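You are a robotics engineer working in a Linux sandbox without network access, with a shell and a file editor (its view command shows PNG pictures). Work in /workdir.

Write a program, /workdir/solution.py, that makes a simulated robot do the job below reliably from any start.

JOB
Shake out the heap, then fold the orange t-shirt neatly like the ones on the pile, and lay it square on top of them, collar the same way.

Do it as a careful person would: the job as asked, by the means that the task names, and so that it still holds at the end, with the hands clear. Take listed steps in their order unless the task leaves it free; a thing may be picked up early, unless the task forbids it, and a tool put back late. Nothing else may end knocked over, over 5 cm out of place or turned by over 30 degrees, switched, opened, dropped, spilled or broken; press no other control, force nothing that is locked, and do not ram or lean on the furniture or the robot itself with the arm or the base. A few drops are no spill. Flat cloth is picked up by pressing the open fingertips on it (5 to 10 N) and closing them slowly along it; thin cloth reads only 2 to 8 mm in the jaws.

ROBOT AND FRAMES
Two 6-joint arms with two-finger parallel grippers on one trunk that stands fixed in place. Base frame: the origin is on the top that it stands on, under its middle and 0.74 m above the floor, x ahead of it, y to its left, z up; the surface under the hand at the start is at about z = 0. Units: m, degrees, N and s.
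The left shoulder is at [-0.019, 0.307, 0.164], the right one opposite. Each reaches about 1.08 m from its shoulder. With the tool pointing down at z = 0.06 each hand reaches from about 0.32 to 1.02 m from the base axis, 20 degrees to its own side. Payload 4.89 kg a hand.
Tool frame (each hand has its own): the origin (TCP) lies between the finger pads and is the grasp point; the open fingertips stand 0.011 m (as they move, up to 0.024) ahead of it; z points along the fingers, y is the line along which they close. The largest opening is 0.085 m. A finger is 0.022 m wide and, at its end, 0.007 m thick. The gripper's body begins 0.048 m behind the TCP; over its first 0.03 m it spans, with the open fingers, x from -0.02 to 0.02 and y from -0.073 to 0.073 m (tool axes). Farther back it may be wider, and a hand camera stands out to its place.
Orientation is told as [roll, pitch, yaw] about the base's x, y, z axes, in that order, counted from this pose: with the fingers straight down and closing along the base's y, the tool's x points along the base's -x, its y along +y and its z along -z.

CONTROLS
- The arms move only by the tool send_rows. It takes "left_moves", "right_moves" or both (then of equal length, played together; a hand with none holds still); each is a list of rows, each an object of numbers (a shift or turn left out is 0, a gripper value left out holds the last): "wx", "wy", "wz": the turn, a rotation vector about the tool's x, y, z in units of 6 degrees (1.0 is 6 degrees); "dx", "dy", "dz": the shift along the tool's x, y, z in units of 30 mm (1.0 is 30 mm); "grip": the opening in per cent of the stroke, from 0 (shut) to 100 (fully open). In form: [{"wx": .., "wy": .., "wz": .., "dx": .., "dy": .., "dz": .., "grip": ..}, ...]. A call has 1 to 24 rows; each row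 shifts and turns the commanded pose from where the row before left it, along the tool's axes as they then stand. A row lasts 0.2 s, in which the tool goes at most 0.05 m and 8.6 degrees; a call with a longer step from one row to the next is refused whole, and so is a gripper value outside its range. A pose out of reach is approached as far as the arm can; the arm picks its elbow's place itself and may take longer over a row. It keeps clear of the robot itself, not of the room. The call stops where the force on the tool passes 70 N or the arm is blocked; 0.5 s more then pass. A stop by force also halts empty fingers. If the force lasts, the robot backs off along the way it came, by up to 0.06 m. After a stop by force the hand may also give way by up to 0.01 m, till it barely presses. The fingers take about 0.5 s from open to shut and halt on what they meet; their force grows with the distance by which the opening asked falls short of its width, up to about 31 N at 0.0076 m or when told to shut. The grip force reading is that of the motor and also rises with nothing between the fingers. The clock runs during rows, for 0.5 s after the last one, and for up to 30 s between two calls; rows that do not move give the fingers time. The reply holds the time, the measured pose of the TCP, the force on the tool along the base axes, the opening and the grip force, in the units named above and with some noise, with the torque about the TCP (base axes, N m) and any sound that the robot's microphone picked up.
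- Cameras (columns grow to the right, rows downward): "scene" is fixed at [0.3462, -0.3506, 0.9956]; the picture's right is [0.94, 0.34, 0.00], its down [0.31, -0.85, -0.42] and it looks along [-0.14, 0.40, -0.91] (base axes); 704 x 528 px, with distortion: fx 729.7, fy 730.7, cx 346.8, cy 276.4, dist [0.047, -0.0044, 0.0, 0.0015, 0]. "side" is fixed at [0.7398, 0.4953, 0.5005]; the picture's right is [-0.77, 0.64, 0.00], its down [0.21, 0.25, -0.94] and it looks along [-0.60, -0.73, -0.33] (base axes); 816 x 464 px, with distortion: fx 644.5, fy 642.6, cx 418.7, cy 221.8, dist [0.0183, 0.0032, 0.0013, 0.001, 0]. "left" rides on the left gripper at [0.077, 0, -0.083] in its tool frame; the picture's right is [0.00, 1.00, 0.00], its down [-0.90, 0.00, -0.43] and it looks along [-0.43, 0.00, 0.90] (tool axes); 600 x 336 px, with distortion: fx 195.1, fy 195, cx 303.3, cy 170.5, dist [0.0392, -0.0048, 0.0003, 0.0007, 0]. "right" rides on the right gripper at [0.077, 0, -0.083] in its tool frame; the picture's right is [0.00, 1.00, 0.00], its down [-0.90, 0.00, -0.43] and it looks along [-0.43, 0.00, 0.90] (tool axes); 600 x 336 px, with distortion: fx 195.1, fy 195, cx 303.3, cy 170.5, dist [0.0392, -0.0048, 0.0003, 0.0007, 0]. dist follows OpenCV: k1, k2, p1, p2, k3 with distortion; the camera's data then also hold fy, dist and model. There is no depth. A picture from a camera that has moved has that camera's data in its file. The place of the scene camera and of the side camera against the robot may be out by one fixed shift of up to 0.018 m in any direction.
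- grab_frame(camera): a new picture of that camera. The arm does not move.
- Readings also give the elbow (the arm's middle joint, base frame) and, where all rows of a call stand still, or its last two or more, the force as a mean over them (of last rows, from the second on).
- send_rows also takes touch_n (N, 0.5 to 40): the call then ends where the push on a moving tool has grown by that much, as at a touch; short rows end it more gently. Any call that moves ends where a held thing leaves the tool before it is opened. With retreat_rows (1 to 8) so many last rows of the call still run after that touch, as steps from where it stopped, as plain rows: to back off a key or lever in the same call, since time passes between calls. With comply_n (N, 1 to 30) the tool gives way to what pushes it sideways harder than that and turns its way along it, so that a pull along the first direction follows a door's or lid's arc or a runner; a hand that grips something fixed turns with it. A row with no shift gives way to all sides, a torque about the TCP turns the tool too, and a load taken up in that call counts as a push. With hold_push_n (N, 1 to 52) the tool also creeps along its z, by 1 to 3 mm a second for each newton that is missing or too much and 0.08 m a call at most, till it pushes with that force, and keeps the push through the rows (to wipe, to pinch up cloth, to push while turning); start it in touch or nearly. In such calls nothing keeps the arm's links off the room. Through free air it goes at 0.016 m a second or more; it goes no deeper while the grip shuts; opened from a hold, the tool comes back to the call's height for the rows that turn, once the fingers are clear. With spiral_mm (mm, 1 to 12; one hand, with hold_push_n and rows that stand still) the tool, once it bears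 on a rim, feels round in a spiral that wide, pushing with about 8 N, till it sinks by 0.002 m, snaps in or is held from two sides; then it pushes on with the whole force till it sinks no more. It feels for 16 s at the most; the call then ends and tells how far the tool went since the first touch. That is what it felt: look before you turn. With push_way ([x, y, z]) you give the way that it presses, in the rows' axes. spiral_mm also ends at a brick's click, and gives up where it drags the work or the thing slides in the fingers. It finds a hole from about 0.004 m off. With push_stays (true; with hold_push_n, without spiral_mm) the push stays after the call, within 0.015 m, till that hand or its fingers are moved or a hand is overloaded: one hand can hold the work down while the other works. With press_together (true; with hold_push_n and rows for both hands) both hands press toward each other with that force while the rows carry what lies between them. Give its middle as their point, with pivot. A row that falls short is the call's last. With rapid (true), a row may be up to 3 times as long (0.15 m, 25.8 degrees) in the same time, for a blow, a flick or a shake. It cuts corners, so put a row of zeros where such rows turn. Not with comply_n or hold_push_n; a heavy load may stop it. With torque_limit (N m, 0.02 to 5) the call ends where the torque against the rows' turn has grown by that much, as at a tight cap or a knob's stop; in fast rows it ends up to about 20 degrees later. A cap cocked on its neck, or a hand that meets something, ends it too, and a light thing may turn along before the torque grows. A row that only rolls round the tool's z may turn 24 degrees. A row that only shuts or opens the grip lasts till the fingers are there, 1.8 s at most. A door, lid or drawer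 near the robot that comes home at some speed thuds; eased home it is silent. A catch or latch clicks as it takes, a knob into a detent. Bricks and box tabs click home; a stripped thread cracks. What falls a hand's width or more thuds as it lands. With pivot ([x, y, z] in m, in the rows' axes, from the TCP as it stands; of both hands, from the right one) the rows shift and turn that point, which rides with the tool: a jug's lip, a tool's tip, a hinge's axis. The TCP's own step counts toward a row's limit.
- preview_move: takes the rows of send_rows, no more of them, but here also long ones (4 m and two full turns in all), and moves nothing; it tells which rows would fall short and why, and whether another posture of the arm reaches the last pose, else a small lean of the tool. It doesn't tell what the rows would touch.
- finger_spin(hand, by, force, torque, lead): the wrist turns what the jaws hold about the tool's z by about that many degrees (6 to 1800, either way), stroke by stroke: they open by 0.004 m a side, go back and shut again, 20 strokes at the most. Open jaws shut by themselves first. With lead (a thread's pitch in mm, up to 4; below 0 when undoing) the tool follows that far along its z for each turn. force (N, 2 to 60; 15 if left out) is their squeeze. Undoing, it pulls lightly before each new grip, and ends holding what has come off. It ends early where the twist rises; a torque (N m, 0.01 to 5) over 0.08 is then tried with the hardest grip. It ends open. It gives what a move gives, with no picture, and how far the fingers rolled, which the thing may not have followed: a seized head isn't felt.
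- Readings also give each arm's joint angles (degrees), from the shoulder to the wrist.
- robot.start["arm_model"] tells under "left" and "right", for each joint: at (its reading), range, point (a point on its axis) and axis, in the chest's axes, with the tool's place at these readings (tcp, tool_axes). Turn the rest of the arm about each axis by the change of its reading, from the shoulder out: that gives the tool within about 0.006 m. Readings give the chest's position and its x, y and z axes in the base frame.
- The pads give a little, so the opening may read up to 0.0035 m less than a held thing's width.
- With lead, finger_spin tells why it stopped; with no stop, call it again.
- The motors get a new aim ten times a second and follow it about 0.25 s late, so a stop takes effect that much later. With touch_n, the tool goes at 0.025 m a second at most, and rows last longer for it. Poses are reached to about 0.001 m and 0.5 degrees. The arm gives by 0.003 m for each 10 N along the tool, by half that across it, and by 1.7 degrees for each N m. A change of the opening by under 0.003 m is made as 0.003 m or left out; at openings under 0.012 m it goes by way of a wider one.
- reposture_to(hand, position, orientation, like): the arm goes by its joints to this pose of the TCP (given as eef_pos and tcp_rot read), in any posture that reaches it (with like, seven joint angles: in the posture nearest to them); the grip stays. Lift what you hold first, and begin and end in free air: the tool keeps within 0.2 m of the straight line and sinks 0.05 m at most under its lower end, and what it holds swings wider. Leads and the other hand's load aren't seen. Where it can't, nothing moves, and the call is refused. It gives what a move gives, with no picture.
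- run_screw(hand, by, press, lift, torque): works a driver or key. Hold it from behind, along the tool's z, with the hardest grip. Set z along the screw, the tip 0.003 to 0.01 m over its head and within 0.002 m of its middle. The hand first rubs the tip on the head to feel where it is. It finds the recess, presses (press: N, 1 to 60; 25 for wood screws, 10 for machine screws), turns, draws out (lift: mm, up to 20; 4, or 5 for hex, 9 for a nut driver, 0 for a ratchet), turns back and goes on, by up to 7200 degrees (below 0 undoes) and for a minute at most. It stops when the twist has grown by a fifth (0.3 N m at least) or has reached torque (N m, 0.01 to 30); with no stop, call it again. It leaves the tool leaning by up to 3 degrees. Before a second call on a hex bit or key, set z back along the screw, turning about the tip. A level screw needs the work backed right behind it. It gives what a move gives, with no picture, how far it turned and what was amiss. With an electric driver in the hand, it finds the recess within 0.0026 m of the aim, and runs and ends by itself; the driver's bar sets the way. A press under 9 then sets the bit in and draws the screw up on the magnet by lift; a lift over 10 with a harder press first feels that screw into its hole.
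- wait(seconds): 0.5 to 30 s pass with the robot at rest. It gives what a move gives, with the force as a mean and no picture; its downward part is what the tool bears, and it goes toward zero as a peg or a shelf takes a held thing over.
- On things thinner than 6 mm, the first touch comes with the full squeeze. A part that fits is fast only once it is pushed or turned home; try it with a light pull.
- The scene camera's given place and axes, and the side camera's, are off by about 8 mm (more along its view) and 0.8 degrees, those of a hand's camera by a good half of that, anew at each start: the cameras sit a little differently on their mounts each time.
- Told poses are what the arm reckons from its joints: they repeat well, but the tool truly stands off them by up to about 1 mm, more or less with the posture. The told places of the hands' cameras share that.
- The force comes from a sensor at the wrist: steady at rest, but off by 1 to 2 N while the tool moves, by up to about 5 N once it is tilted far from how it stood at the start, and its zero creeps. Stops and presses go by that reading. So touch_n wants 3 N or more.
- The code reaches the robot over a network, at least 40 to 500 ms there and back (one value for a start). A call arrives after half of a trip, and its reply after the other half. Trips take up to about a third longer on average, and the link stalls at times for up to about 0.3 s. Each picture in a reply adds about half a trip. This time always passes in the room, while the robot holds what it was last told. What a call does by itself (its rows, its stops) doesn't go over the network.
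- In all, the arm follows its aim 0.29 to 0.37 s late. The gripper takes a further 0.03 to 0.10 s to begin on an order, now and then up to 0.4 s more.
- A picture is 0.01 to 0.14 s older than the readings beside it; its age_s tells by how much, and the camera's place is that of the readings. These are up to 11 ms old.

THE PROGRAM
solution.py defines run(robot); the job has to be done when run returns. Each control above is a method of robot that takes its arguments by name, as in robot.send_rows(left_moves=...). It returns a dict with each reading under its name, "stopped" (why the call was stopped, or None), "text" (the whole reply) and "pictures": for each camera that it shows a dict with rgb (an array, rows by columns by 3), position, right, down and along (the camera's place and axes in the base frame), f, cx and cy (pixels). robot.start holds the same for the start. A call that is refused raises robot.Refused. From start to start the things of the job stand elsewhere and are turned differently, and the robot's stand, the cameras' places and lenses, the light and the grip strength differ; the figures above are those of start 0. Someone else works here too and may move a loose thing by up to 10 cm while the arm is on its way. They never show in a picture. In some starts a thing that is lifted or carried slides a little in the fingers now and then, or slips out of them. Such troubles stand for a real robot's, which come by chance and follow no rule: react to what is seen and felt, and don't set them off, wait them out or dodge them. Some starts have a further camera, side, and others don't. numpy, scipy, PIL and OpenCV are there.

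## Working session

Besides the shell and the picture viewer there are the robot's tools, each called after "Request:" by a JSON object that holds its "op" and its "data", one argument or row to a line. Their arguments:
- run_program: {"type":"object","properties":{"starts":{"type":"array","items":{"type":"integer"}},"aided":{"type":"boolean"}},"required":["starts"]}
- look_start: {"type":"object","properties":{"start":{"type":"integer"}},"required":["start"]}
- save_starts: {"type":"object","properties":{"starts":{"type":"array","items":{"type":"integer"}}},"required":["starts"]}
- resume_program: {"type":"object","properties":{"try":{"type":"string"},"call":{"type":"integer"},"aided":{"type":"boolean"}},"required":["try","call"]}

Start 0 reads:
time_s: 0.0
left_eef_pos: [0.4738, -0.0325, 0.2482]
left_tcp_rot: [0.0, 0.0, 0.0]
left_wrist_force: [0.0, 0.0, 0.0]
left_ft_torque: [0.0, 0.0, 0.0]
left_opening: 0.0853
left_gripper_force: 0.0
left_joint angles: [34.9, 15.7, 0.0, 86.5, 102.3, 90.0, 34.9]
left_elbow: [0.1498, 0.348, 0.573]
right_eef_pos: [0.3607, -0.4943, 0.3426]
right_tcp_rot: [-0.1, -0.1, 0.0]
right_wrist_force: [0.0, 0.0, 0.0]
right_ft_torque: [0.0, 0.0, 0.0]
right_opening: 0.0853
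right_gripper_force: 0.0
right_joint angles: [-39.5, -29.6, 0.0, 112.1, 82.7, 90.0, -39.5]
right_elbow: [-0.097, -0.2811, 0.5341]
chest position: [0.0002, 0.0002, 0.1639]
chest axes: [[1.0, 0.0, 0.0], [0.0, 1.0, 0.0], [0.0, 0.0, 1.0]]
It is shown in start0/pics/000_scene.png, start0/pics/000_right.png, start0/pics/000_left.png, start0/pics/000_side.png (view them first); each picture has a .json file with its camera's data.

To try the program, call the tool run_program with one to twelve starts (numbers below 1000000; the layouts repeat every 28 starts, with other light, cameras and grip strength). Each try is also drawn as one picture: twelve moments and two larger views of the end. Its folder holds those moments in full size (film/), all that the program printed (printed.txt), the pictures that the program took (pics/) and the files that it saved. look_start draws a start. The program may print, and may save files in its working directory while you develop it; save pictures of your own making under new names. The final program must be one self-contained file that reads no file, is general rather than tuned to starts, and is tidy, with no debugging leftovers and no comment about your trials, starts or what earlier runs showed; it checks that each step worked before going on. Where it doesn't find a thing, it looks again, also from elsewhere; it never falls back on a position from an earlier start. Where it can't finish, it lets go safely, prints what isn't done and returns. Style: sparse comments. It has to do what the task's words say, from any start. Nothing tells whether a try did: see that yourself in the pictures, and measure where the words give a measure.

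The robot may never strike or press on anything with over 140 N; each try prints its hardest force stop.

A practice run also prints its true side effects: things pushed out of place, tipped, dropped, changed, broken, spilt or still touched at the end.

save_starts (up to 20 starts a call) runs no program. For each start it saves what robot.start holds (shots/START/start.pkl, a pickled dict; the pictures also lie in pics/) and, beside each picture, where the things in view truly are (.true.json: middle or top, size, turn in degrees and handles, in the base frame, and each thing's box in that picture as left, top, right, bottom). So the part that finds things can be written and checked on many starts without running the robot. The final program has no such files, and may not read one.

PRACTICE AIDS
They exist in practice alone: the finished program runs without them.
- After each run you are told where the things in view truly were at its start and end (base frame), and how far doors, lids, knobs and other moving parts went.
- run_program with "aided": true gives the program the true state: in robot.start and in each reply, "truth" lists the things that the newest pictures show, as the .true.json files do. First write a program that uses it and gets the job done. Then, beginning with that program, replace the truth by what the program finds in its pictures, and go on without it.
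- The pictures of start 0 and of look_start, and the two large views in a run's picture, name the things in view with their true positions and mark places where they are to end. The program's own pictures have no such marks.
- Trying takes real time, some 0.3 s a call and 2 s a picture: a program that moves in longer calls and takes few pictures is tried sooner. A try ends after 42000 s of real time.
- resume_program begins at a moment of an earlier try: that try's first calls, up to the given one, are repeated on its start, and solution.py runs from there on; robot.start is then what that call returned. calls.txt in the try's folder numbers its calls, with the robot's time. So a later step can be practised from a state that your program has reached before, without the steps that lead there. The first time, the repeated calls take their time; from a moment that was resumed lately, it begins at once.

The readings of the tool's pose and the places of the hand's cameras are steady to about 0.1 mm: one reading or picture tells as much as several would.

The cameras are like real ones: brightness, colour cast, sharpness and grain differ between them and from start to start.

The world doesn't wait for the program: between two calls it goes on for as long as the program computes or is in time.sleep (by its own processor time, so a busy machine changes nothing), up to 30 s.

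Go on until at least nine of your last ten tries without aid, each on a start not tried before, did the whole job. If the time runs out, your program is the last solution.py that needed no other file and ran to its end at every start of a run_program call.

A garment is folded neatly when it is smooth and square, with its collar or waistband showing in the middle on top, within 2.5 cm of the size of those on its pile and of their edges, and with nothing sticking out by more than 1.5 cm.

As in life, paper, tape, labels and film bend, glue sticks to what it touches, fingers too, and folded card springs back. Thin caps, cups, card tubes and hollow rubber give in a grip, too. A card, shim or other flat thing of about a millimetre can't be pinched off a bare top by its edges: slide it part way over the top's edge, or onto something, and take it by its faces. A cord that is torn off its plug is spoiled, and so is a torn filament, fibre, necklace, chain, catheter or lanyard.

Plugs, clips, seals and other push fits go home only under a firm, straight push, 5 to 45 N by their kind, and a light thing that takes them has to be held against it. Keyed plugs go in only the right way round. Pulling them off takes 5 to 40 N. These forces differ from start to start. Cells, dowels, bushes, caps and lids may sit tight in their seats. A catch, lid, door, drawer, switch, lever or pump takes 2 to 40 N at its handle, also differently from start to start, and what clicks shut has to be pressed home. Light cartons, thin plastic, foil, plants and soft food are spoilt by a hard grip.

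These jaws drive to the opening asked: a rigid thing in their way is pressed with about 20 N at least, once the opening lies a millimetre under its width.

```bash
cd /workdir; ls -laR . | head -50; cat start0/pics/*.json; nproc; free -g; python3 -c "import sys,numpy,scipy,cv2;print(sys.version,numpy.__version__,scipy.__version__,cv2.__version__)"; pip list 2>/dev/null
```

```text
.:
total 16
drwxr-xr-x  4 agent agent 4096 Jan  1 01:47 .
drwxr-xr-x 22 root  root  4096 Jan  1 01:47 ..
drwxr-xr-x  2 agent agent 4096 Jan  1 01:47 pics
drwxr-xr-x  3 agent agent 4096 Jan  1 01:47 start0

./pics:
total 8
drwxr-xr-x 2 agent agent 4096 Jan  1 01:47 .
drwxr-xr-x 4 agent agent 4096 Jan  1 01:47 ..

./start0:
total 12
drwxr-xr-x 3 agent agent 4096 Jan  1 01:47 .
drwxr-xr-x 4 agent agent 4096 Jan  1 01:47 ..
drwxr-xr-x 2 agent agent 4096 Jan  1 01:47 pics

./start0/pics:
total 1652
drwxr-xr-x 2 agent agent   4096 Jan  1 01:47 .
drwxr-xr-x 3 agent agent   4096 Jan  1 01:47 ..
-rw-r--r-- 1 agent agent    271 Jan  1  1970 000_left.json
-rw-r--r-- 1 agent agent 279832 Jan  1  1970 000_left.png
-rw-r--r-- 1 agent agent    274 Jan  1  1970 000_right.json
-rw-r--r-- 1 agent agent 254290 Jan  1  1970 000_right.png
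-rw-r--r-- 1 agent agent    271 Jan  1  1970 000_scene.json
-rw-r--r-- 1 agent agent 544174 Jan  1  1970 000_scene.png
-rw-r--r-- 1 agent agent    273 Jan  1  1970 000_side.json
-rw-r--r-- 1 agent agent 578472 Jan  1  1970 000_side.png
{"position": [0.3969, -0.0315, 0.3311], "right": [0.0003, 1.0, 0.0004], "down": [0.9033, -0.0004, 0.429], "along": [0.429, 0.0002, -0.9033], "f": 195.1, "cx": 303.3, "cy": 170.5, "fy": 195.0, "dist": [0.0392, -0.0048, 0.0003, 0.0007, 0], "model": "radial", "age_s": 0.09}{"position": [0.2839, -0.4938, 0.4252], "right": [0.0006, 1.0, 0.0004], "down": [0.9029, -0.0008, 0.4298], "along": [0.4298, 0.0001, -0.9029], "f": 195.1, "cx": 303.3, "cy": 170.5, "fy": 195.0, "dist": [0.0392, -0.0048, 0.0003, 0.0007, 0], "model": "radial", "age_s": 0.082}{"position": [0.3462, -0.3506, 0.9956], "right": [0.9407, 0.3392, 0.0], "down": [0.3076, -0.8533, -0.4211], "along": [-0.1428, 0.3961, -0.907], "f": 729.7, "cx": 346.8, "cy": 276.4, "fy": 730.7, "dist": [0.047, -0.0044, 0.0, 0.0015, 0], "model": "radial", "age_s": 0.099}{"position": [0.7398, 0.4953, 0.5005], "right": [-0.7709, 0.637, 0.0], "down": [0.2086, 0.2525, -0.9448], "along": [-0.6019, -0.7283, -0.3275], "f": 644.5, "cx": 418.7, "cy": 221.8, "fy": 642.6, "dist": [0.0183, 0.0032, 0.0013, 0.001, 0], "model": "radial", "age_s": 0.085}2
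               total        used        free      shared  buff/cache   available
Mem:               3           0           3           0           0           3
Swap:              0           0           0
3.13.15 (main, Aug  5 2026, 12:25:43) [GCC 15.3.0] 2.3.5 1.16.1 4.12.0
```

View /workdir/start0/pics/000_scene.png

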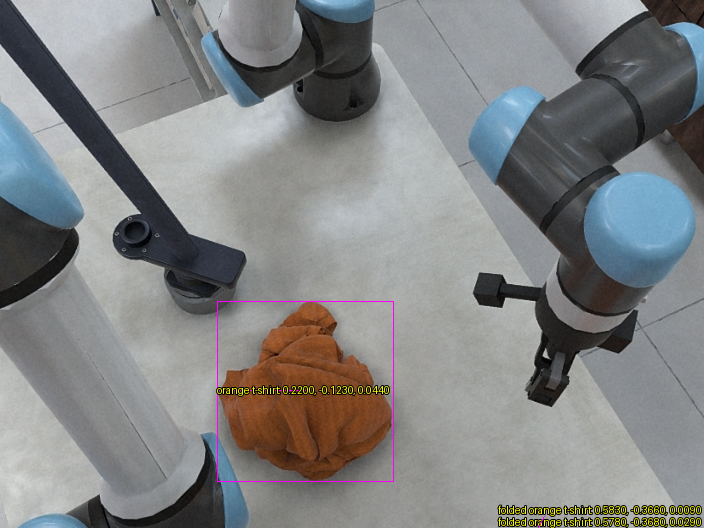

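View /workdir/start0/pics/000_side.png

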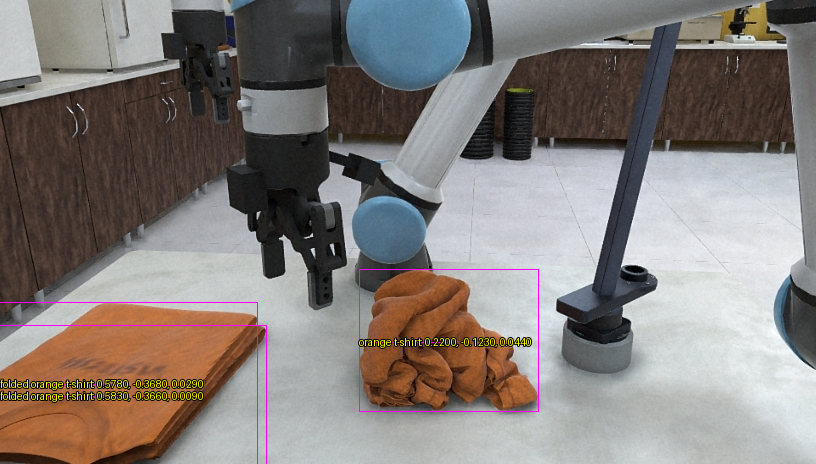

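View /workdir/start0/pics/000_left.png

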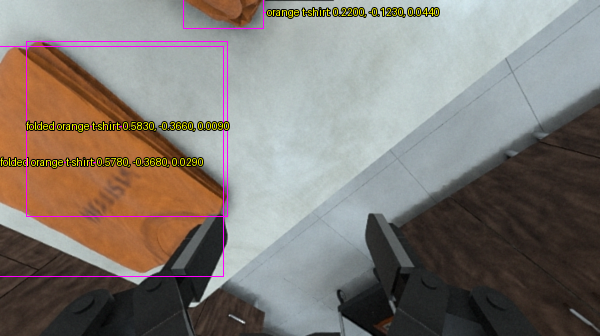

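View /workdir/start0/pics/000_right.png

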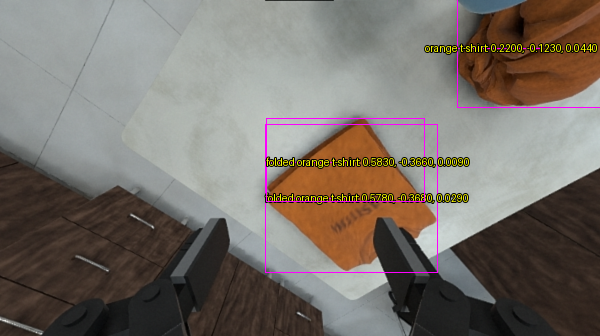

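Request:
{"op": "save_starts", "data": {
  "starts": [0,1,2,3,4,5,6,7,8,9,10,11,12,13]
}}

```text
shots/0: start.pkl, pics/000_scene.true.json, pics/000_right.true.json, pics/000_left.true.json, pics/000_side.true.json
shots/1: start.pkl, pics/000_scene.true.json, pics/000_right.true.json, pics/000_left.true.json, pics/000_side.true.json
shots/2: start.pkl, pics/000_scene.true.json, pics/000_right.true.json, pics/000_left.true.json, pics/000_side.true.json
shots/3: start.pkl, pics/000_scene.true.json, pics/000_right.true.json, pics/000_left.true.json, pics/000_side.true.json
shots/4: start.pkl, pics/000_scene.true.json, pics/000_right.true.json, pics/000_left.true.json, pics/000_side.true.json
shots/5: start.pkl, pics/000_scene.true.json, pics/000_right.true.json, pics/000_left.true.json, pics/000_side.true.json
shots/6: start.pkl, pics/000_scene.true.json, pics/000_right.true.json, pics/000_left.true.json, pics/000_side.true.json
shots/7: start.pkl, pics/000_scene.true.json, pics/000_right.true.json, pics/000_left.true.json, pics/000_side.true.json
shots/8: start.pkl, pics/000_scene.true.json, pics/000_right.true.json, pics/000_left.true.json, pics/000_side.true.json
shots/9: start.pkl, pics/000_scene.true.json, pics/000_right.true.json, pics/000_left.true.json, pics/000_side.true.json
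shots/10: start.pkl, pics/000_scene.true.json, pics/000_right.true.json, pics/000_left.true.json, pics/000_side.true.json
shots/11: start.pkl, pics/000_scene.true.json, pics/000_right.true.json, pics/000_left.true.json, pics/000_side.true.json
shots/12: start.pkl, pics/000_scene.true.json, pics/000_right.true.json, pics/000_left.true.json, pics/000_side.true.json
shots/13: start.pkl, pics/000_scene.true.json, pics/000_right.true.json, pics/000_left.true.json, pics/000_side.true.json
```

Request:
{"op": "look_start", "data": {
  "start": 1
}}

```text
time_s: 0.0
left_eef_pos: [0.5594, -0.0448, 0.3149]
left_tcp_rot: [0.0, 0.0, 0.0]
left_wrist_force: [0.0, 0.0, 0.0]
left_ft_torque: [0.0, 0.0, 0.0]
left_opening: 0.0852
left_gripper_force: 0.1
left_joint angles: [31.6, 24.6, 0.0, 64.4, 89.0, 90.0, 31.6]
left_elbow: [0.207, 0.3211, 0.5498]
right_eef_pos: [0.3912, -0.5245, 0.2739]
right_tcp_rot: [0.1, 0.0, 0.0]
right_wrist_force: [0.0, 0.0, 0.0]
right_ft_torque: [0.0, 0.0, 0.0]
right_opening: 0.0852
right_gripper_force: 0.1
right_joint angles: [-40.2, -23.5, 0.0, 119.0, 95.5, 90.0, -40.2]
right_elbow: [-0.0649, -0.3047, 0.554]
chest position: [0.0, -0.0002, 0.164]
chest axes: [[1.0, 0.0, 0.0], [0.0, 1.0, 0.0], [0.0, 0.0, 1.0]]
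pictures: runs/002_start1/pics/000_scene.png, runs/002_start1/pics/000_right.png, runs/002_start1/pics/000_left.png, runs/002_start1/pics/000_side.png
```

Request:
{"op": "save_starts", "data": {
  "starts": [14,15,16,17,18,19,20,21,22,23,24,25,26,27]
}}

```text
shots/14: start.pkl, pics/000_scene.true.json, pics/000_right.true.json, pics/000_left.true.json, pics/000_side.true.json
shots/15: start.pkl, pics/000_scene.true.json, pics/000_right.true.json, pics/000_left.true.json, pics/000_side.true.json
shots/16: start.pkl, pics/000_scene.true.json, pics/000_right.true.json, pics/000_left.true.json, pics/000_side.true.json
shots/17: start.pkl, pics/000_scene.true.json, pics/000_right.true.json, pics/000_left.true.json, pics/000_side.true.json
shots/18: start.pkl, pics/000_scene.true.json, pics/000_right.true.json, pics/000_left.true.json, pics/000_side.true.json
shots/19: start.pkl, pics/000_scene.true.json, pics/000_right.true.json, pics/000_left.true.json, pics/000_side.true.json
shots/20: start.pkl, pics/000_scene.true.json, pics/000_right.true.json, pics/000_left.true.json, pics/000_side.true.json
shots/21: start.pkl, pics/000_scene.true.json, pics/000_right.true.json, pics/000_left.true.json, pics/000_side.true.json
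shots/22: start.pkl, pics/000_scene.true.json, pics/000_right.true.json, pics/000_left.true.json, pics/000_side.true.json
shots/23: start.pkl, pics/000_scene.true.json, pics/000_right.true.json, pics/000_left.true.json, pics/000_side.true.json
shots/24: start.pkl, pics/000_scene.true.json, pics/000_right.true.json, pics/000_left.true.json, pics/000_side.true.json
shots/25: start.pkl, pics/000_scene.true.json, pics/000_right.true.json, pics/000_left.true.json, pics/000_side.true.json
shots/26: start.pkl, pics/000_scene.true.json, pics/000_right.true.json, pics/000_left.true.json, pics/000_side.true.json
shots/27: start.pkl, pics/000_scene.true.json, pics/000_right.true.json, pics/000_left.true.json, pics/000_side.true.json
```

```bash
cd /workdir; cat shots/0/pics/*.true.json; python3 -c "
import pickle
s=pickle.load(open('shots/0/start.pkl','rb'))
for k,v in s.items():
    if k=='pictures':
        for c,p in v.items(): print(c,{a:(b if a!='rgb' else b.shape) for a,b in p.items()})
    else: print(k,repr(v))
"
```

```text
{"time_s": 0.0, "things": [{"name": "orange t-shirt", "centre": [0.22, -0.123, 0.044], "corners": [[0.092, -0.15, 0.01], [0.228, -0.221, 0.062], [0.334, -0.109, 0.003], [0.164, 0.026, 0.007]], "top_z": 0.144, "own_corners": [[0.28, -0.051, 0.004], [0.225, -0.144, 0.002], [0.188, 0.022, 0.012], [0.311, -0.116, 0.001]], "lies_open": 0.12, "neck": [0.12, -0.178, 0.005], "box": [183, -1, 263, 28]}, {"name": "folded orange t-shirt", "centre": [0.578, -0.368, 0.029], "size": [0.286, 0.372, 0.02], "yaw": -49.0, "tilt": 0, "foot_top_z": [0.02, 0.039], "box": [-18, 46, 223, 276]}, {"name": "folded orange t-shirt", "centre": [0.583, -0.366, 0.009], "size": [0.286, 0.372, 0.02], "yaw": -52.0, "tilt": 0, "foot_top_z": [-0.004, 0.022], "box": [26, 41, 227, 216]}]}{"time_s":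 0.0, "things": [{"name": "orange t-shirt", "centre": [0.22, -0.123, 0.044], "corners": [[0.092, -0.15, 0.01], [0.228, -0.221, 0.062], [0.334, -0.109, 0.003], [0.164, 0.026, 0.007]], "top_z": 0.144, "own_corners": [[0.28, -0.051, 0.004], [0.225, -0.144, 0.002], [0.188, 0.022, 0.012], [0.311, -0.116, 0.001]], "lies_open": 0.12, "neck": [0.12, -0.178, 0.005], "box": [457, -8, 627, 107]}, {"name": "folded orange t-shirt", "centre": [0.578, -0.368, 0.029], "size": [0.286, 0.372, 0.02], "yaw": -49.0, "tilt": 0, "foot_top_z": [0.02, 0.039], "box": [265, 124, 437, 272]}, {"name": "folded orange t-shirt", "centre": [0.583, -0.366, 0.009], "size": [0.286, 0.372, 0.02], "yaw": -52.0, "tilt": 0, "foot_top_z": [-0.004, 0.022], "box": [266, 118, 424, 201]}]}{"time_s": 0.0, "things": [{"name": "orange t-shirt", "centre": [0.22, -0.123, 0.044], "corners": [[0.092, -0.15, 0.01], [0.228, -0.221, 0.062], [0.334, -0.109, 0.003], [0.164, 0.026, 0.007]], "top_z": 0.144, "own_corners": [[0.28, -0.051, 0.004], [0.225, -0.144, 0.002], [0.188, 0.022, 0.012], [0.311, -0.116, 0.001]], "lies_open": 0.12, "neck": [0.12, -0.178, 0.005], "box": [217, 301, 393, 481]}, {"name": "folded orange t-shirt", "centre": [0.578, -0.368, 0.029], "size": [0.286, 0.372, 0.02], "yaw": -49.0, "tilt": 0, "foot_top_z": [0.02, 0.039], "box": [534, 539, 593, 556]}, {"name": "folded orange t-shirt", "centre": [0.583, -0.366, 0.009], "size": [0.286, 0.372, 0.02], "yaw": -52.0, "tilt": 0, "foot_top_z": [-0.004, 0.022], "box": [530, 544, 558, 556]}]}{"time_s": 0.0, "things": [{"name": "orange t-shirt", "centre": [0.22, -0.123, 0.044], "corners": [[0.092, -0.15, 0.01], [0.228, -0.221, 0.062], [0.334, -0.109, 0.003], [0.164, 0.026, 0.007]], "top_z": 0.144, "own_corners": [[0.28, -0.051, 0.004], [0.225, -0.144, 0.002], [0.188,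 0.022, 0.012], [0.311, -0.116, 0.001]], "lies_open": 0.12, "neck": [0.12, -0.178, 0.005], "box": [359, 269, 538, 411]}, {"name": "folded orange t-shirt", "centre": [0.578, -0.368, 0.029], "size": [0.286, 0.372, 0.02], "yaw": -49.0, "tilt": 0, "foot_top_z": [0.02, 0.039], "box": [-20, 302, 257, 468]}, {"name": "folded orange t-shirt", "centre": [0.583, -0.366, 0.009], "size": [0.286, 0.372, 0.02], "yaw": -52.0, "tilt": 0, "foot_top_z": [-0.004, 0.022], "box": [-20, 325, 266, 468]}]}stopped None
text 'time_s: 0.0\nleft_eef_pos: [0.4738, -0.0325, 0.2482]\nleft_tcp_rot: [0.0, 0.0, 0.0]\nleft_wrist_force: [0.0, 0.0, 0.0]\nleft_ft_torque: [0.0, 0.0, 0.0]\nleft_opening: 0.0853\nleft_gripper_force: 0.0\nleft_joint angles: [34.9, 15.7, 0.0, 86.5, 102.3, 90.0, 34.9]\nleft_elbow: [0.1498, 0.348, 0.573]\nright_eef_pos: [0.3607, -0.4943, 0.3426]\nright_tcp_rot: [-0.1, -0.1, 0.0]\nright_wrist_force: [0.0, 0.0, 0.0]\nright_ft_torque: [0.0, 0.0, 0.0]\nright_opening: 0.0853\nright_gripper_force: 0.0\nright_joint angles: [-39.5, -29.6, 0.0, 112.1, 82.7, 90.0, -39.5]\nright_elbow: [-0.097, -0.2811, 0.5341]\nchest position: [0.0002, 0.0002, 0.1639]\nchest axes: [[1.0, 0.0, 0.0], [0.0, 1.0, 0.0], [0.0, 0.0, 1.0]]'
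time_s 0.0
left_eef_pos [0.4738, -0.0325, 0.2482]
left_tcp_rot [0.0, 0.0, 0.0]
left_wrist_force [0.0, 0.0, 0.0]
left_ft_torque [0.0, 0.0, 0.0]
left_opening 0.0853
left_gripper_force 0.0
left_joint angles [34.9, 15.7, 0.0, 86.5, 102.3, 90.0, 34.9]
left_elbow [0.1498, 0.348, 0.573]
right_eef_pos [0.3607, -0.4943, 0.3426]
right_tcp_rot [-0.1, -0.1, 0.0]
right_wrist_force [0.0, 0.0, 0.0]
right_ft_torque [0.0, 0.0, 0.0]
right_opening 0.0853
right_gripper_force 0.0
right_joint angles [-39.5, -29.6, 0.0, 112.1, 82.7, 90.0, -39.5]
right_elbow [-0.097, -0.2811, 0.5341]
chest position [0.0002, 0.0002, 0.1639]
chest axes [[1.0, 0.0, 0.0], [0.0, 1.0, 0.0], [0.0, 0.0, 1.0]]
scene {'position': array([ 0.3462, -0.3506,  0.9956]), 'right': array([0.9407, 0.3392, 0.    ]), 'down': array([ 0.3076, -0.8533, -0.4211]), 'along': array([-0.1428,  0.3961, -0.907 ]), 'f': 729.7, 'cx': 346.8, 'cy': 276.4, 'fy': 730.7, 'dist': array([ 0.047 , -0.0044,  0.    ,  0.0015,  0.    ]), 'model': 'radial', 'age_s': 0.099, 'rgb': (528, 704, 3)}
right {'position': array([ 0.2839, -0.4938,  0.4252]), 'right': array([6.e-04, 1.e+00, 4.e-04]), 'down': array([ 9.029e-01, -8.000e-04,  4.298e-01]), 'along': array([ 4.298e-01,  1.000e-04, -9.029e-01]), 'f': 195.1, 'cx': 303.3, 'cy': 170.5, 'fy': 195.0, 'dist': array([ 0.0392, -0.0048,  0.0003,  0.0007,  0.    ]), 'model': 'radial', 'age_s': 0.082, 'rgb': (336, 600, 3)}
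left {'position': array([ 0.3969, -0.0315,  0.3311]), 'right': array([3.e-04, 1.e+00, 4.e-04]), 'down': array([ 9.033e-01, -4.000e-04,  4.290e-01]), 'along': array([ 4.290e-01,  2.000e-04, -9.033e-01]), 'f': 195.1, 'cx': 303.3, 'cy': 170.5, 'fy': 195.0, 'dist': array([ 0.0392, -0.0048,  0.0003,  0.0007,  0.    ]), 'model': 'radial', 'age_s': 0.09, 'rgb': (336, 600, 3)}
side {'position': array([0.7398, 0.4953, 0.5005]), 'right': array([-0.7709,  0.637 ,  0.    ]), 'down': array([ 0.2086,  0.2525, -0.9448]), 'along': array([-0.6019, -0.7283, -0.3275]), 'f': 644.5, 'cx': 418.7, 'cy': 221.8, 'fy': 642.6, 'dist': array([0.0183, 0.0032, 0.0013, 0.001 , 0.    ]), 'model': 'radial', 'age_s': 0.085, 'rgb': (464, 816, 3)}
arm_model {'left': {'at': [34.92, 15.7, 0.0, 86.54, 102.29, 89.99, 34.9], 'range': [[-170.0, 170.0], [-95.0, 112.0], [0.0, 0.0], [2.0, 164.0], [-66.0, 273.0], [-170.0, 170.0], [-175.0, 175.0]], 'point': [[0.06, 0.42, 0.0], [-0.019, 0.3069, 0.0], [-0.019, 0.3069, 0.0], [0.1503, 0.3484, 0.4092], [0.4644, 0.1291, 0.3261], [0.3917, 0.025, 0.3261], [0.4737, -0.0323, 0.2262]], 'axis': [[0.0, 0.0, -1.0], [0.5725, 0.8199, 0.0], [0.0, 0.0, 0.0], [0.5725, 0.8199, 0.0], [-0.5725, -0.8199, 0.0], [0.8199, -0.5725, 0.0009], [-0.0006, 0.0007, 1.0]], 'slides': [False, False, False, False, False, False, False], 'tcp': [0.4738, -0.0324, 0.0842], 'tool_axes': [[-1.0, 0.0004, -0.0006], [0.0004, 1.0, -0.0007], [0.0006, -0.0007, -1.0]]}, 'right': {'at': [-39.5, -29.57, 0.0, 112.14, 82.66, 90.0, -39.47], 'range': [[-170.0, 170.0], [-95.0, 112.0], [0.0, 0.0], [2.0, 164.0], [-66.0, 273.0], [-170.0, 170.0], [-175.0, 175.0]], 'point': [[0.06, -0.42, 0.0], [0.1478, -0.3135, 0.0], [0.1478, -0.3135, 0.0], [-0.0974, -0.2812, 0.3697], [0.2025, -0.5284, 0.4204], [0.2833, -0.4304, 0.4204], [0.3606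, -0.4942, 0.3206]], 'axis': [[0.0, 0.0, 1.0], [0.6361, 0.7716, 0.0], [0.0, 0.0, 0.0], [0.6361, 0.7716, 0.0], [-0.6361, -0.7716, 0.0], [-0.7716, 0.6361, -0.0017], [0.0013, -0.0011, -1.0]], 'slides': [False, False, False, False, False, False, False], 'tcp': [0.3608, -0.4943, 0.1785], 'tool_axes': [[-1.0, 0.0006, -0.0013], [0.0006, 1.0, -0.0011], [0.0013, -0.0011, -1.0]]}}
```

```bash
cd /workdir; mkdir -p dev v; cat > dev/ov.py <<'E'
import pickle,json,numpy as np,cv2
for g in range(4):
    rows=[]
    for i in range(g*7,g*7+7):
        s=pickle.load(open(f'shots/{i}/start.pkl','rb'))
        ims=[]
        for c in ['scene','side','left','right']:
            if c in s['pictures']:
                im=s['pictures'][c]['rgb']; h=270
                im=cv2.resize(im,(int(im.shape[1]*h/im.shape[0]),h),interpolation=cv2.INTER_AREA)
                ims.append(im)
        r=np.hstack(ims); o=np.zeros((270,1900,3),np.uint8); o[:,:min(1900,r.shape[1])]=r[:,:1900]
        cv2.putText(o,str(i),(5,30),0,1,(255,0,0),2)
        rows.append(o)
        th={}
        for c in s['pictures']:
            for t in json.load(open(f'shots/{i}/pics/000_{c}.true.json'))['things']:
                th[(t['name'],tuple(t['centre']))]=t
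        print(i,[(c,p['rgb'].shape[:2],round(p['f'])) for c,p in s['pictures'].items()],s['pictures']['scene']['position'],s['arm_model']['left']['point'][0],s['arm_model']['right']['point'][0],s['chest position'])
        for t in th.values(): print('    ',t['name'],t['centre'],t.get('size'),t.get('yaw'),t.get('top_z'),t.get('lies_open'))
    cv2.imwrite(f'v/ov{g}.jpg',np.vstack(rows)[...,::-1])
E
python3 dev/ov.py
```

```text
0 [('scene', (528, 704), 730), ('right', (336, 600), 195), ('left', (336, 600), 195), ('side', (464, 816), 644)] [ 0.3462 -0.3506  0.9956] [0.06, 0.42, 0.0] [0.06, -0.42, 0.0] [0.0002, 0.0002, 0.1639]
     orange t-shirt [0.22, -0.123, 0.044] None None 0.144 0.12
     folded orange t-shirt [0.578, -0.368, 0.029] [0.286, 0.372, 0.02] -49.0 None None
     folded orange t-shirt [0.583, -0.366, 0.009] [0.286, 0.372, 0.02] -52.0 None None
1 [('scene', (528, 704), 467), ('right', (336, 600), 195), ('left', (336, 600), 195), ('side', (464, 816), 644)] [0.1035 0.0356 1.004 ] [0.06, 0.42, 0.0] [0.06, -0.42, 0.0] [0.0, -0.0002, 0.164]
     orange t-shirt [0.22, -0.123, 0.044] None None 0.144 0.12
     folded orange t-shirt [0.548, -0.406, 0.029] [0.286, 0.372, 0.02] -34.0 None None
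     folded orange t-shirt [0.541, -0.397, 0.009] [0.286, 0.372, 0.02] -37.0 None None
2 [('scene', (528, 704), 672), ('right', (336, 600), 195), ('left', (336, 600), 195), ('side', (464, 816), 644)] [0.1637 0.1473 1.0365] [0.06, 0.42, 0.0] [0.06, -0.42, 0.0] [0.0002, 0.0001, 0.1638]
     orange t-shirt [0.22, -0.052, 0.044] None None 0.144 0.12
     folded orange t-shirt [0.589, -0.248, 0.029] [0.286, 0.372, 0.02] -30.0 None None
     folded orange t-shirt [0.585, -0.243, 0.009] [0.286, 0.372, 0.02] -32.0 None None
3 [('scene', (528, 704), 730), ('right', (336, 600), 195), ('left', (336, 600), 195), ('side', (464, 816), 644)] [0.2518 0.2041 1.0332] [0.06, 0.42, 0.0] [0.06, -0.42, 0.0] [-0.0, -0.0, 0.164]
     orange t-shirt [0.22, -0.052, 0.044] None None 0.144 0.12
     folded orange t-shirt [0.565, -0.341, 0.029] [0.286, 0.372, 0.02] -45.0 None None
     folded orange t-shirt [0.567, -0.335, 0.009] [0.286, 0.372, 0.02] -47.0 None None
4 [('scene', (528, 704), 423), ('right', (336, 600), 195), ('left', (336, 600), 195), ('side', (464, 816), 644)] [0.1952 0.1251 1.0685] [0.06, 0.42, 0.0] [0.06, -0.42, 0.0] [-0.0001, 0.0001, 0.164]
     orange t-shirt [0.194, 0.149, 0.044] None None 0.144 0.12
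     folded orange t-shirt [0.441, 0.491, 0.029] [0.286, 0.372, 0.02] 67.0 None None
     folded orange t-shirt [0.442, 0.491, 0.009] [0.286, 0.372, 0.02] 64.0 None None
5 [('scene', (528, 704), 528), ('right', (336, 600), 195), ('left', (336, 600), 195), ('side', (464, 816), 644)] [ 0.154  -0.013   1.0248] [0.06, 0.42, 0.0] [0.06, -0.42, 0.0] [-0.0002, -0.0001, 0.1641]
     orange t-shirt [0.22, -0.123, 0.044] None None 0.144 0.12
     folded orange t-shirt [0.593, -0.359, 0.029] [0.286, 0.372, 0.02] -23.0 None None
     folded orange t-shirt [0.594, -0.361, 0.009] [0.286, 0.372, 0.02] -25.0 None None
6 [('scene', (528, 704), 441), ('right', (336, 600), 195), ('left', (336, 600), 195), ('side', (464, 816), 644)] [ 0.0262 -0.0537  1.0486] [0.06, 0.42, 0.0] [0.06, -0.42, 0.0] [-0.0, 0.0, 0.1641]
     orange t-shirt [0.22, -0.123, 0.044] None None 0.144 0.12
     folded orange t-shirt [0.549, -0.305, 0.029] [0.286, 0.372, 0.02] -55.0 None None
     folded orange t-shirt [0.55, -0.301, 0.009] [0.286, 0.372, 0.02] -57.0 None None
7 [('scene', (528, 704), 439), ('right', (336, 600), 195), ('left', (336, 600), 195), ('side', (464, 816), 644)] [ 0.1123 -0.0741  1.0343] [0.06, 0.42, 0.0] [0.06, -0.42, 0.0] [-0.0001, 0.0001, 0.1641]
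     orange t-shirt [0.22, -0.123, 0.044] None None 0.144 0.12
     folded orange t-shirt [0.61, -0.35, 0.029] [0.286, 0.372, 0.02] -43.0 None None
     folded orange t-shirt [0.61, -0.343, 0.009] [0.286, 0.372, 0.02] -46.0 None None
8 [('scene', (528, 704), 730), ('right', (336, 600), 195), ('left', (336, 600), 195), ('side', (464, 816), 644)] [ 0.2165 -0.2278  1.0788] [0.06, 0.42, 0.0] [0.06, -0.42, 0.0] [-0.0, -0.0003, 0.164]
     orange t-shirt [0.22, -0.123, 0.044] None None 0.144 0.12
     folded orange t-shirt [0.588, -0.411, 0.029] [0.286, 0.372, 0.02] -42.0 None None
     folded orange t-shirt [0.586, -0.403, 0.009] [0.286, 0.372, 0.02] -44.0 None None
9 [('scene', (528, 704), 487), ('right', (336, 600), 195), ('left', (336, 600), 195), ('side', (464, 816), 644)] [-0.0108 -0.0607  0.9827] [0.06, 0.42, 0.0] [0.06, -0.42, 0.0] [0.0, -0.0002, 0.1639]
     orange t-shirt [0.22, -0.123, 0.044] None None 0.144 0.12
     folded orange t-shirt [0.601, -0.354, 0.029] [0.286, 0.372, 0.02] -48.0 None None
     folded orange t-shirt [0.606, -0.351, 0.009] [0.286, 0.372, 0.02] -51.0 None None
10 [('scene', (528, 704), 630), ('right', (336, 600), 195), ('left', (336, 600), 195), ('side', (464, 816), 644)] [ 0.2934 -0.0272  1.0989] [0.06, 0.42, 0.0] [0.06, -0.42, 0.0] [0.0, -0.0, 0.1641]
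     orange t-shirt [0.22, -0.052, 0.044] None None 0.144 0.12
     folded orange t-shirt [0.55, -0.34, 0.029] [0.286, 0.372, 0.02] -47.0 None None
     folded orange t-shirt [0.552, -0.336, 0.009] [0.286, 0.372, 0.02] -49.0 None None
11 [('scene', (528, 704), 730), ('right', (336, 600), 195), ('left', (336, 600), 195), ('side', (464, 816), 644)] [ 0.1326 -0.2172  0.9813] [0.06, 0.42, 0.0] [0.06, -0.42, 0.0] [0.0, 0.0001, 0.1642]
     orange t-shirt [0.22, -0.123, 0.044] None None 0.144 0.12
     folded orange t-shirt [0.558, -0.395, 0.029] [0.286, 0.372, 0.02] -44.0 None None
     folded orange t-shirt [0.559, -0.388, 0.009] [0.286, 0.372, 0.02] -47.0 None None
12 [('scene', (528, 704), 402), ('right', (336, 600), 195), ('left', (336, 600), 195), ('side', (464, 816), 644)] [ 0.1127 -0.0264  1.0225] [0.06, 0.42, 0.0] [0.06, -0.42, 0.0] [-0.0001, 0.0001, 0.164]
     orange t-shirt [0.22, -0.123, 0.044] None None 0.144 0.12
     folded orange t-shirt [0.548, -0.371, 0.029] [0.286, 0.372, 0.02] -23.0 None None
     folded orange t-shirt [0.548, -0.373, 0.009] [0.286, 0.372, 0.02] -25.0 None None
13 [('scene', (528, 704), 730), ('right', (336, 600), 195), ('left', (336, 600), 195), ('side', (464, 816), 644)] [ 0.2029 -0.27    1.0309] [0.06, 0.42, 0.0] [0.06, -0.42, 0.0] [-0.0001, 0.0001, 0.1641]
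     orange t-shirt [0.22, -0.123, 0.044] None None 0.144 0.12
     folded orange t-shirt [0.559, -0.296, 0.029] [0.286, 0.372, 0.02] -36.0 None None
     folded orange t-shirt [0.552, -0.285, 0.009] [0.286, 0.372, 0.02] -39.0 None None
14 [('scene', (528, 704), 473), ('right', (336, 600), 195), ('left', (336, 600), 195), ('side', (464, 816), 644)] [0.0735 0.0083 0.9592] [0.06, 0.42, 0.0] [0.06, -0.42, 0.0] [-0.0001, -0.0, 0.164]
     orange t-shirt [0.22, -0.123, 0.044] None None 0.144 0.12
     folded orange t-shirt [0.576, -0.345, 0.029] [0.286, 0.372, 0.02] -35.0 None None
     folded orange t-shirt [0.569, -0.335, 0.009] [0.286, 0.372, 0.02] -38.0 None None
15 [('scene', (528, 704), 730), ('right', (336, 600), 195), ('left', (336, 600), 195), ('side', (464, 816), 644)] [0.1795 0.0871 1.0336] [0.06, 0.42, 0.0] [0.06, -0.42, 0.0] [-0.0001, 0.0, 0.1638]
     orange t-shirt [0.22, -0.052, 0.044] None None 0.144 0.12
     folded orange t-shirt [0.573, -0.236, 0.029] [0.286, 0.372, 0.02] -52.0 None None
     folded orange t-shirt [0.576, -0.233, 0.009] [0.286, 0.372, 0.02] -55.0 None None
16 [('scene', (528, 704), 422), ('right', (336, 600), 195), ('left', (336, 600), 195), ('side', (464, 816), 644)] [ 0.0679 -0.0984  1.0244] [0.06, 0.42, 0.0] [0.06, -0.42, 0.0] [0.0, -0.0001, 0.164]
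     orange t-shirt [0.22, -0.123, 0.044] None None 0.144 0.12
     folded orange t-shirt [0.607, -0.373, 0.029] [0.286, 0.372, 0.02] -34.0 None None
     folded orange t-shirt [0.601, -0.364, 0.009] [0.286, 0.372, 0.02] -36.0 None None
17 [('scene', (528, 704), 501), ('right', (336, 600), 195), ('left', (336, 600), 195), ('side', (464, 816), 644)] [ 0.178  -0.1797  1.038 ] [0.06, 0.42, 0.0] [0.06, -0.42, 0.0] [0.0, -0.0, 0.1641]
     orange t-shirt [0.22, -0.123, 0.044] None None 0.144 0.12
     folded orange t-shirt [0.555, -0.355, 0.029] [0.286, 0.372, 0.02] -26.0 None None
     folded orange t-shirt [0.553, -0.354, 0.009] [0.286, 0.372, 0.02] -28.0 None None
18 [('scene', (528, 704), 512), ('right', (336, 600), 195), ('left', (336, 600), 195), ('side', (464, 816), 644)] [0.0792 0.1007 0.9576] [0.06, 0.42, 0.0] [0.06, -0.42, 0.0] [0.0002, -0.0002, 0.164]
     orange t-shirt [0.22, -0.123, 0.044] None None 0.144 0.12
     folded orange t-shirt [0.587, -0.366, 0.029] [0.286, 0.372, 0.02] -24.0 None None
     folded orange t-shirt [0.587, -0.367, 0.009] [0.286, 0.372, 0.02] -26.0 None None
19 [('scene', (528, 704), 450), ('right', (336, 600), 195), ('left', (336, 600), 195), ('side', (464, 816), 644)] [ 0.0957 -0.0044  0.981 ] [0.06, 0.42, 0.0] [0.06, -0.42, 0.0] [-0.0, 0.0, 0.1639]
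     orange t-shirt [0.22, -0.123, 0.044] None None 0.144 0.12
     folded orange t-shirt [0.571, -0.303, 0.029] [0.286, 0.372, 0.02] -42.0 None None
     folded orange t-shirt [0.569, -0.296, 0.009] [0.286, 0.372, 0.02] -45.0 None None
20 [('scene', (528, 704), 730), ('right', (336, 600), 195), ('left', (336, 600), 195), ('side', (464, 816), 644)] [ 0.178  -0.2024  1.0462] [0.06, 0.42, 0.0] [0.06, -0.42, 0.0] [0.0002, -0.0, 0.1637]
     orange t-shirt [0.22, -0.123, 0.044] None None 0.144 0.12
     folded orange t-shirt [0.58, -0.344, 0.029] [0.286, 0.372, 0.02] -32.0 None None
     folded orange t-shirt [0.574, -0.336, 0.009] [0.286, 0.372, 0.02] -35.0 None None
21 [('scene', (528, 704), 696), ('right', (336, 600), 195), ('left', (336, 600), 195), ('side', (464, 816), 644)] [-0.0461  0.0273  1.3239] [0.06, 0.42, 0.0] [0.06, -0.42, 0.0] [0.0001, -0.0, 0.164]
     orange t-shirt [0.22, -0.123, 0.044] None None 0.144 0.12
     folded orange t-shirt [0.559, -0.315, 0.029] [0.286, 0.372, 0.02] -34.0 None None
     folded orange t-shirt [0.552, -0.306, 0.009] [0.286, 0.372, 0.02] -37.0 None None
22 [('scene', (528, 704), 730), ('right', (336, 600), 195), ('left', (336, 600), 195), ('side', (464, 816), 644)] [ 0.6767 -0.2983  1.2894] [0.06, 0.42, 0.0] [0.06, -0.42, 0.0] [0.0001, -0.0002, 0.164]
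     orange t-shirt [0.22, -0.123, 0.044] None None 0.144 0.12
     folded orange t-shirt [0.575, -0.382, 0.029] [0.286, 0.372, 0.02] -51.0 None None
     folded orange t-shirt [0.579, -0.379, 0.009] [0.286, 0.372, 0.02] -54.0 None None
23 [('scene', (528, 704), 556), ('right', (336, 600), 195), ('left', (336, 600), 195), ('side', (464, 816), 644)] [-0.0193 -0.1319  0.9304] [0.06, 0.42, 0.0] [0.06, -0.42, 0.0] [0.0, -0.0001, 0.164]
     orange t-shirt [0.22, -0.123, 0.044] None None 0.144 0.12
     folded orange t-shirt [0.574, -0.291, 0.029] [0.286, 0.372, 0.02] -50.0 None None
     folded orange t-shirt [0.579, -0.289, 0.009] [0.286, 0.372, 0.02] -52.0 None None
24 [('scene', (528, 704), 412), ('right', (336, 600), 195), ('left', (336, 600), 195), ('side', (464, 816), 644)] [ 0.2092 -0.203   1.0587] [0.06, 0.42, 0.0] [0.06, -0.42, 0.0] [0.0002, 0.0001, 0.1641]
     orange t-shirt [0.22, -0.123, 0.044] None None 0.144 0.12
     folded orange t-shirt [0.577, -0.398, 0.029] [0.286, 0.372, 0.02] -35.0 None None
     folded orange t-shirt [0.57, -0.388, 0.009] [0.286, 0.372, 0.02] -37.0 None None
25 [('scene', (528, 704), 417), ('right', (336, 600), 195), ('left', (336, 600), 195), ('side', (464, 816), 644)] [ 0.0867 -0.1598  1.0502] [0.06, 0.42, 0.0] [0.06, -0.42, 0.0] [0.0, 0.0, 0.164]
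     orange t-shirt [0.22, -0.123, 0.044] None None 0.144 0.12
     folded orange t-shirt [0.521, -0.393, 0.029] [0.286, 0.372, 0.02] -37.0 None None
     folded orange t-shirt [0.515, -0.383, 0.009] [0.286, 0.372, 0.02] -40.0 None None
26 [('scene', (528, 704), 595), ('right', (336, 600), 195), ('left', (336, 600), 195), ('side', (464, 816), 644)] [0.1223 0.0181 1.4155] [0.06, 0.42, 0.0] [0.06, -0.42, 0.0] [-0.0001, -0.0, 0.1641]
     orange t-shirt [0.22, -0.052, 0.044] None None 0.144 0.12
     folded orange t-shirt [0.578, -0.254, 0.029] [0.286, 0.372, 0.02] -33.0 None None
     folded orange t-shirt [0.572, -0.246, 0.009] [0.286, 0.372, 0.02] -35.0 None None
27 [('scene', (528, 704), 730), ('right', (336, 600), 195), ('left', (336, 600), 195), ('side', (464, 816), 644)] [ 0.0763 -0.1467  1.0073] [0.06, 0.42, 0.0] [0.06, -0.42, 0.0] [-0.0, -0.0001, 0.1638]
     orange t-shirt [0.22, -0.123, 0.044] None None 0.144 0.12
     folded orange t-shirt [0.566, -0.374, 0.029] [0.286, 0.372, 0.02] -46.0 None None
     folded orange t-shirt [0.568, -0.369, 0.009] [0.286, 0.372, 0.02] -48.0 None None
```

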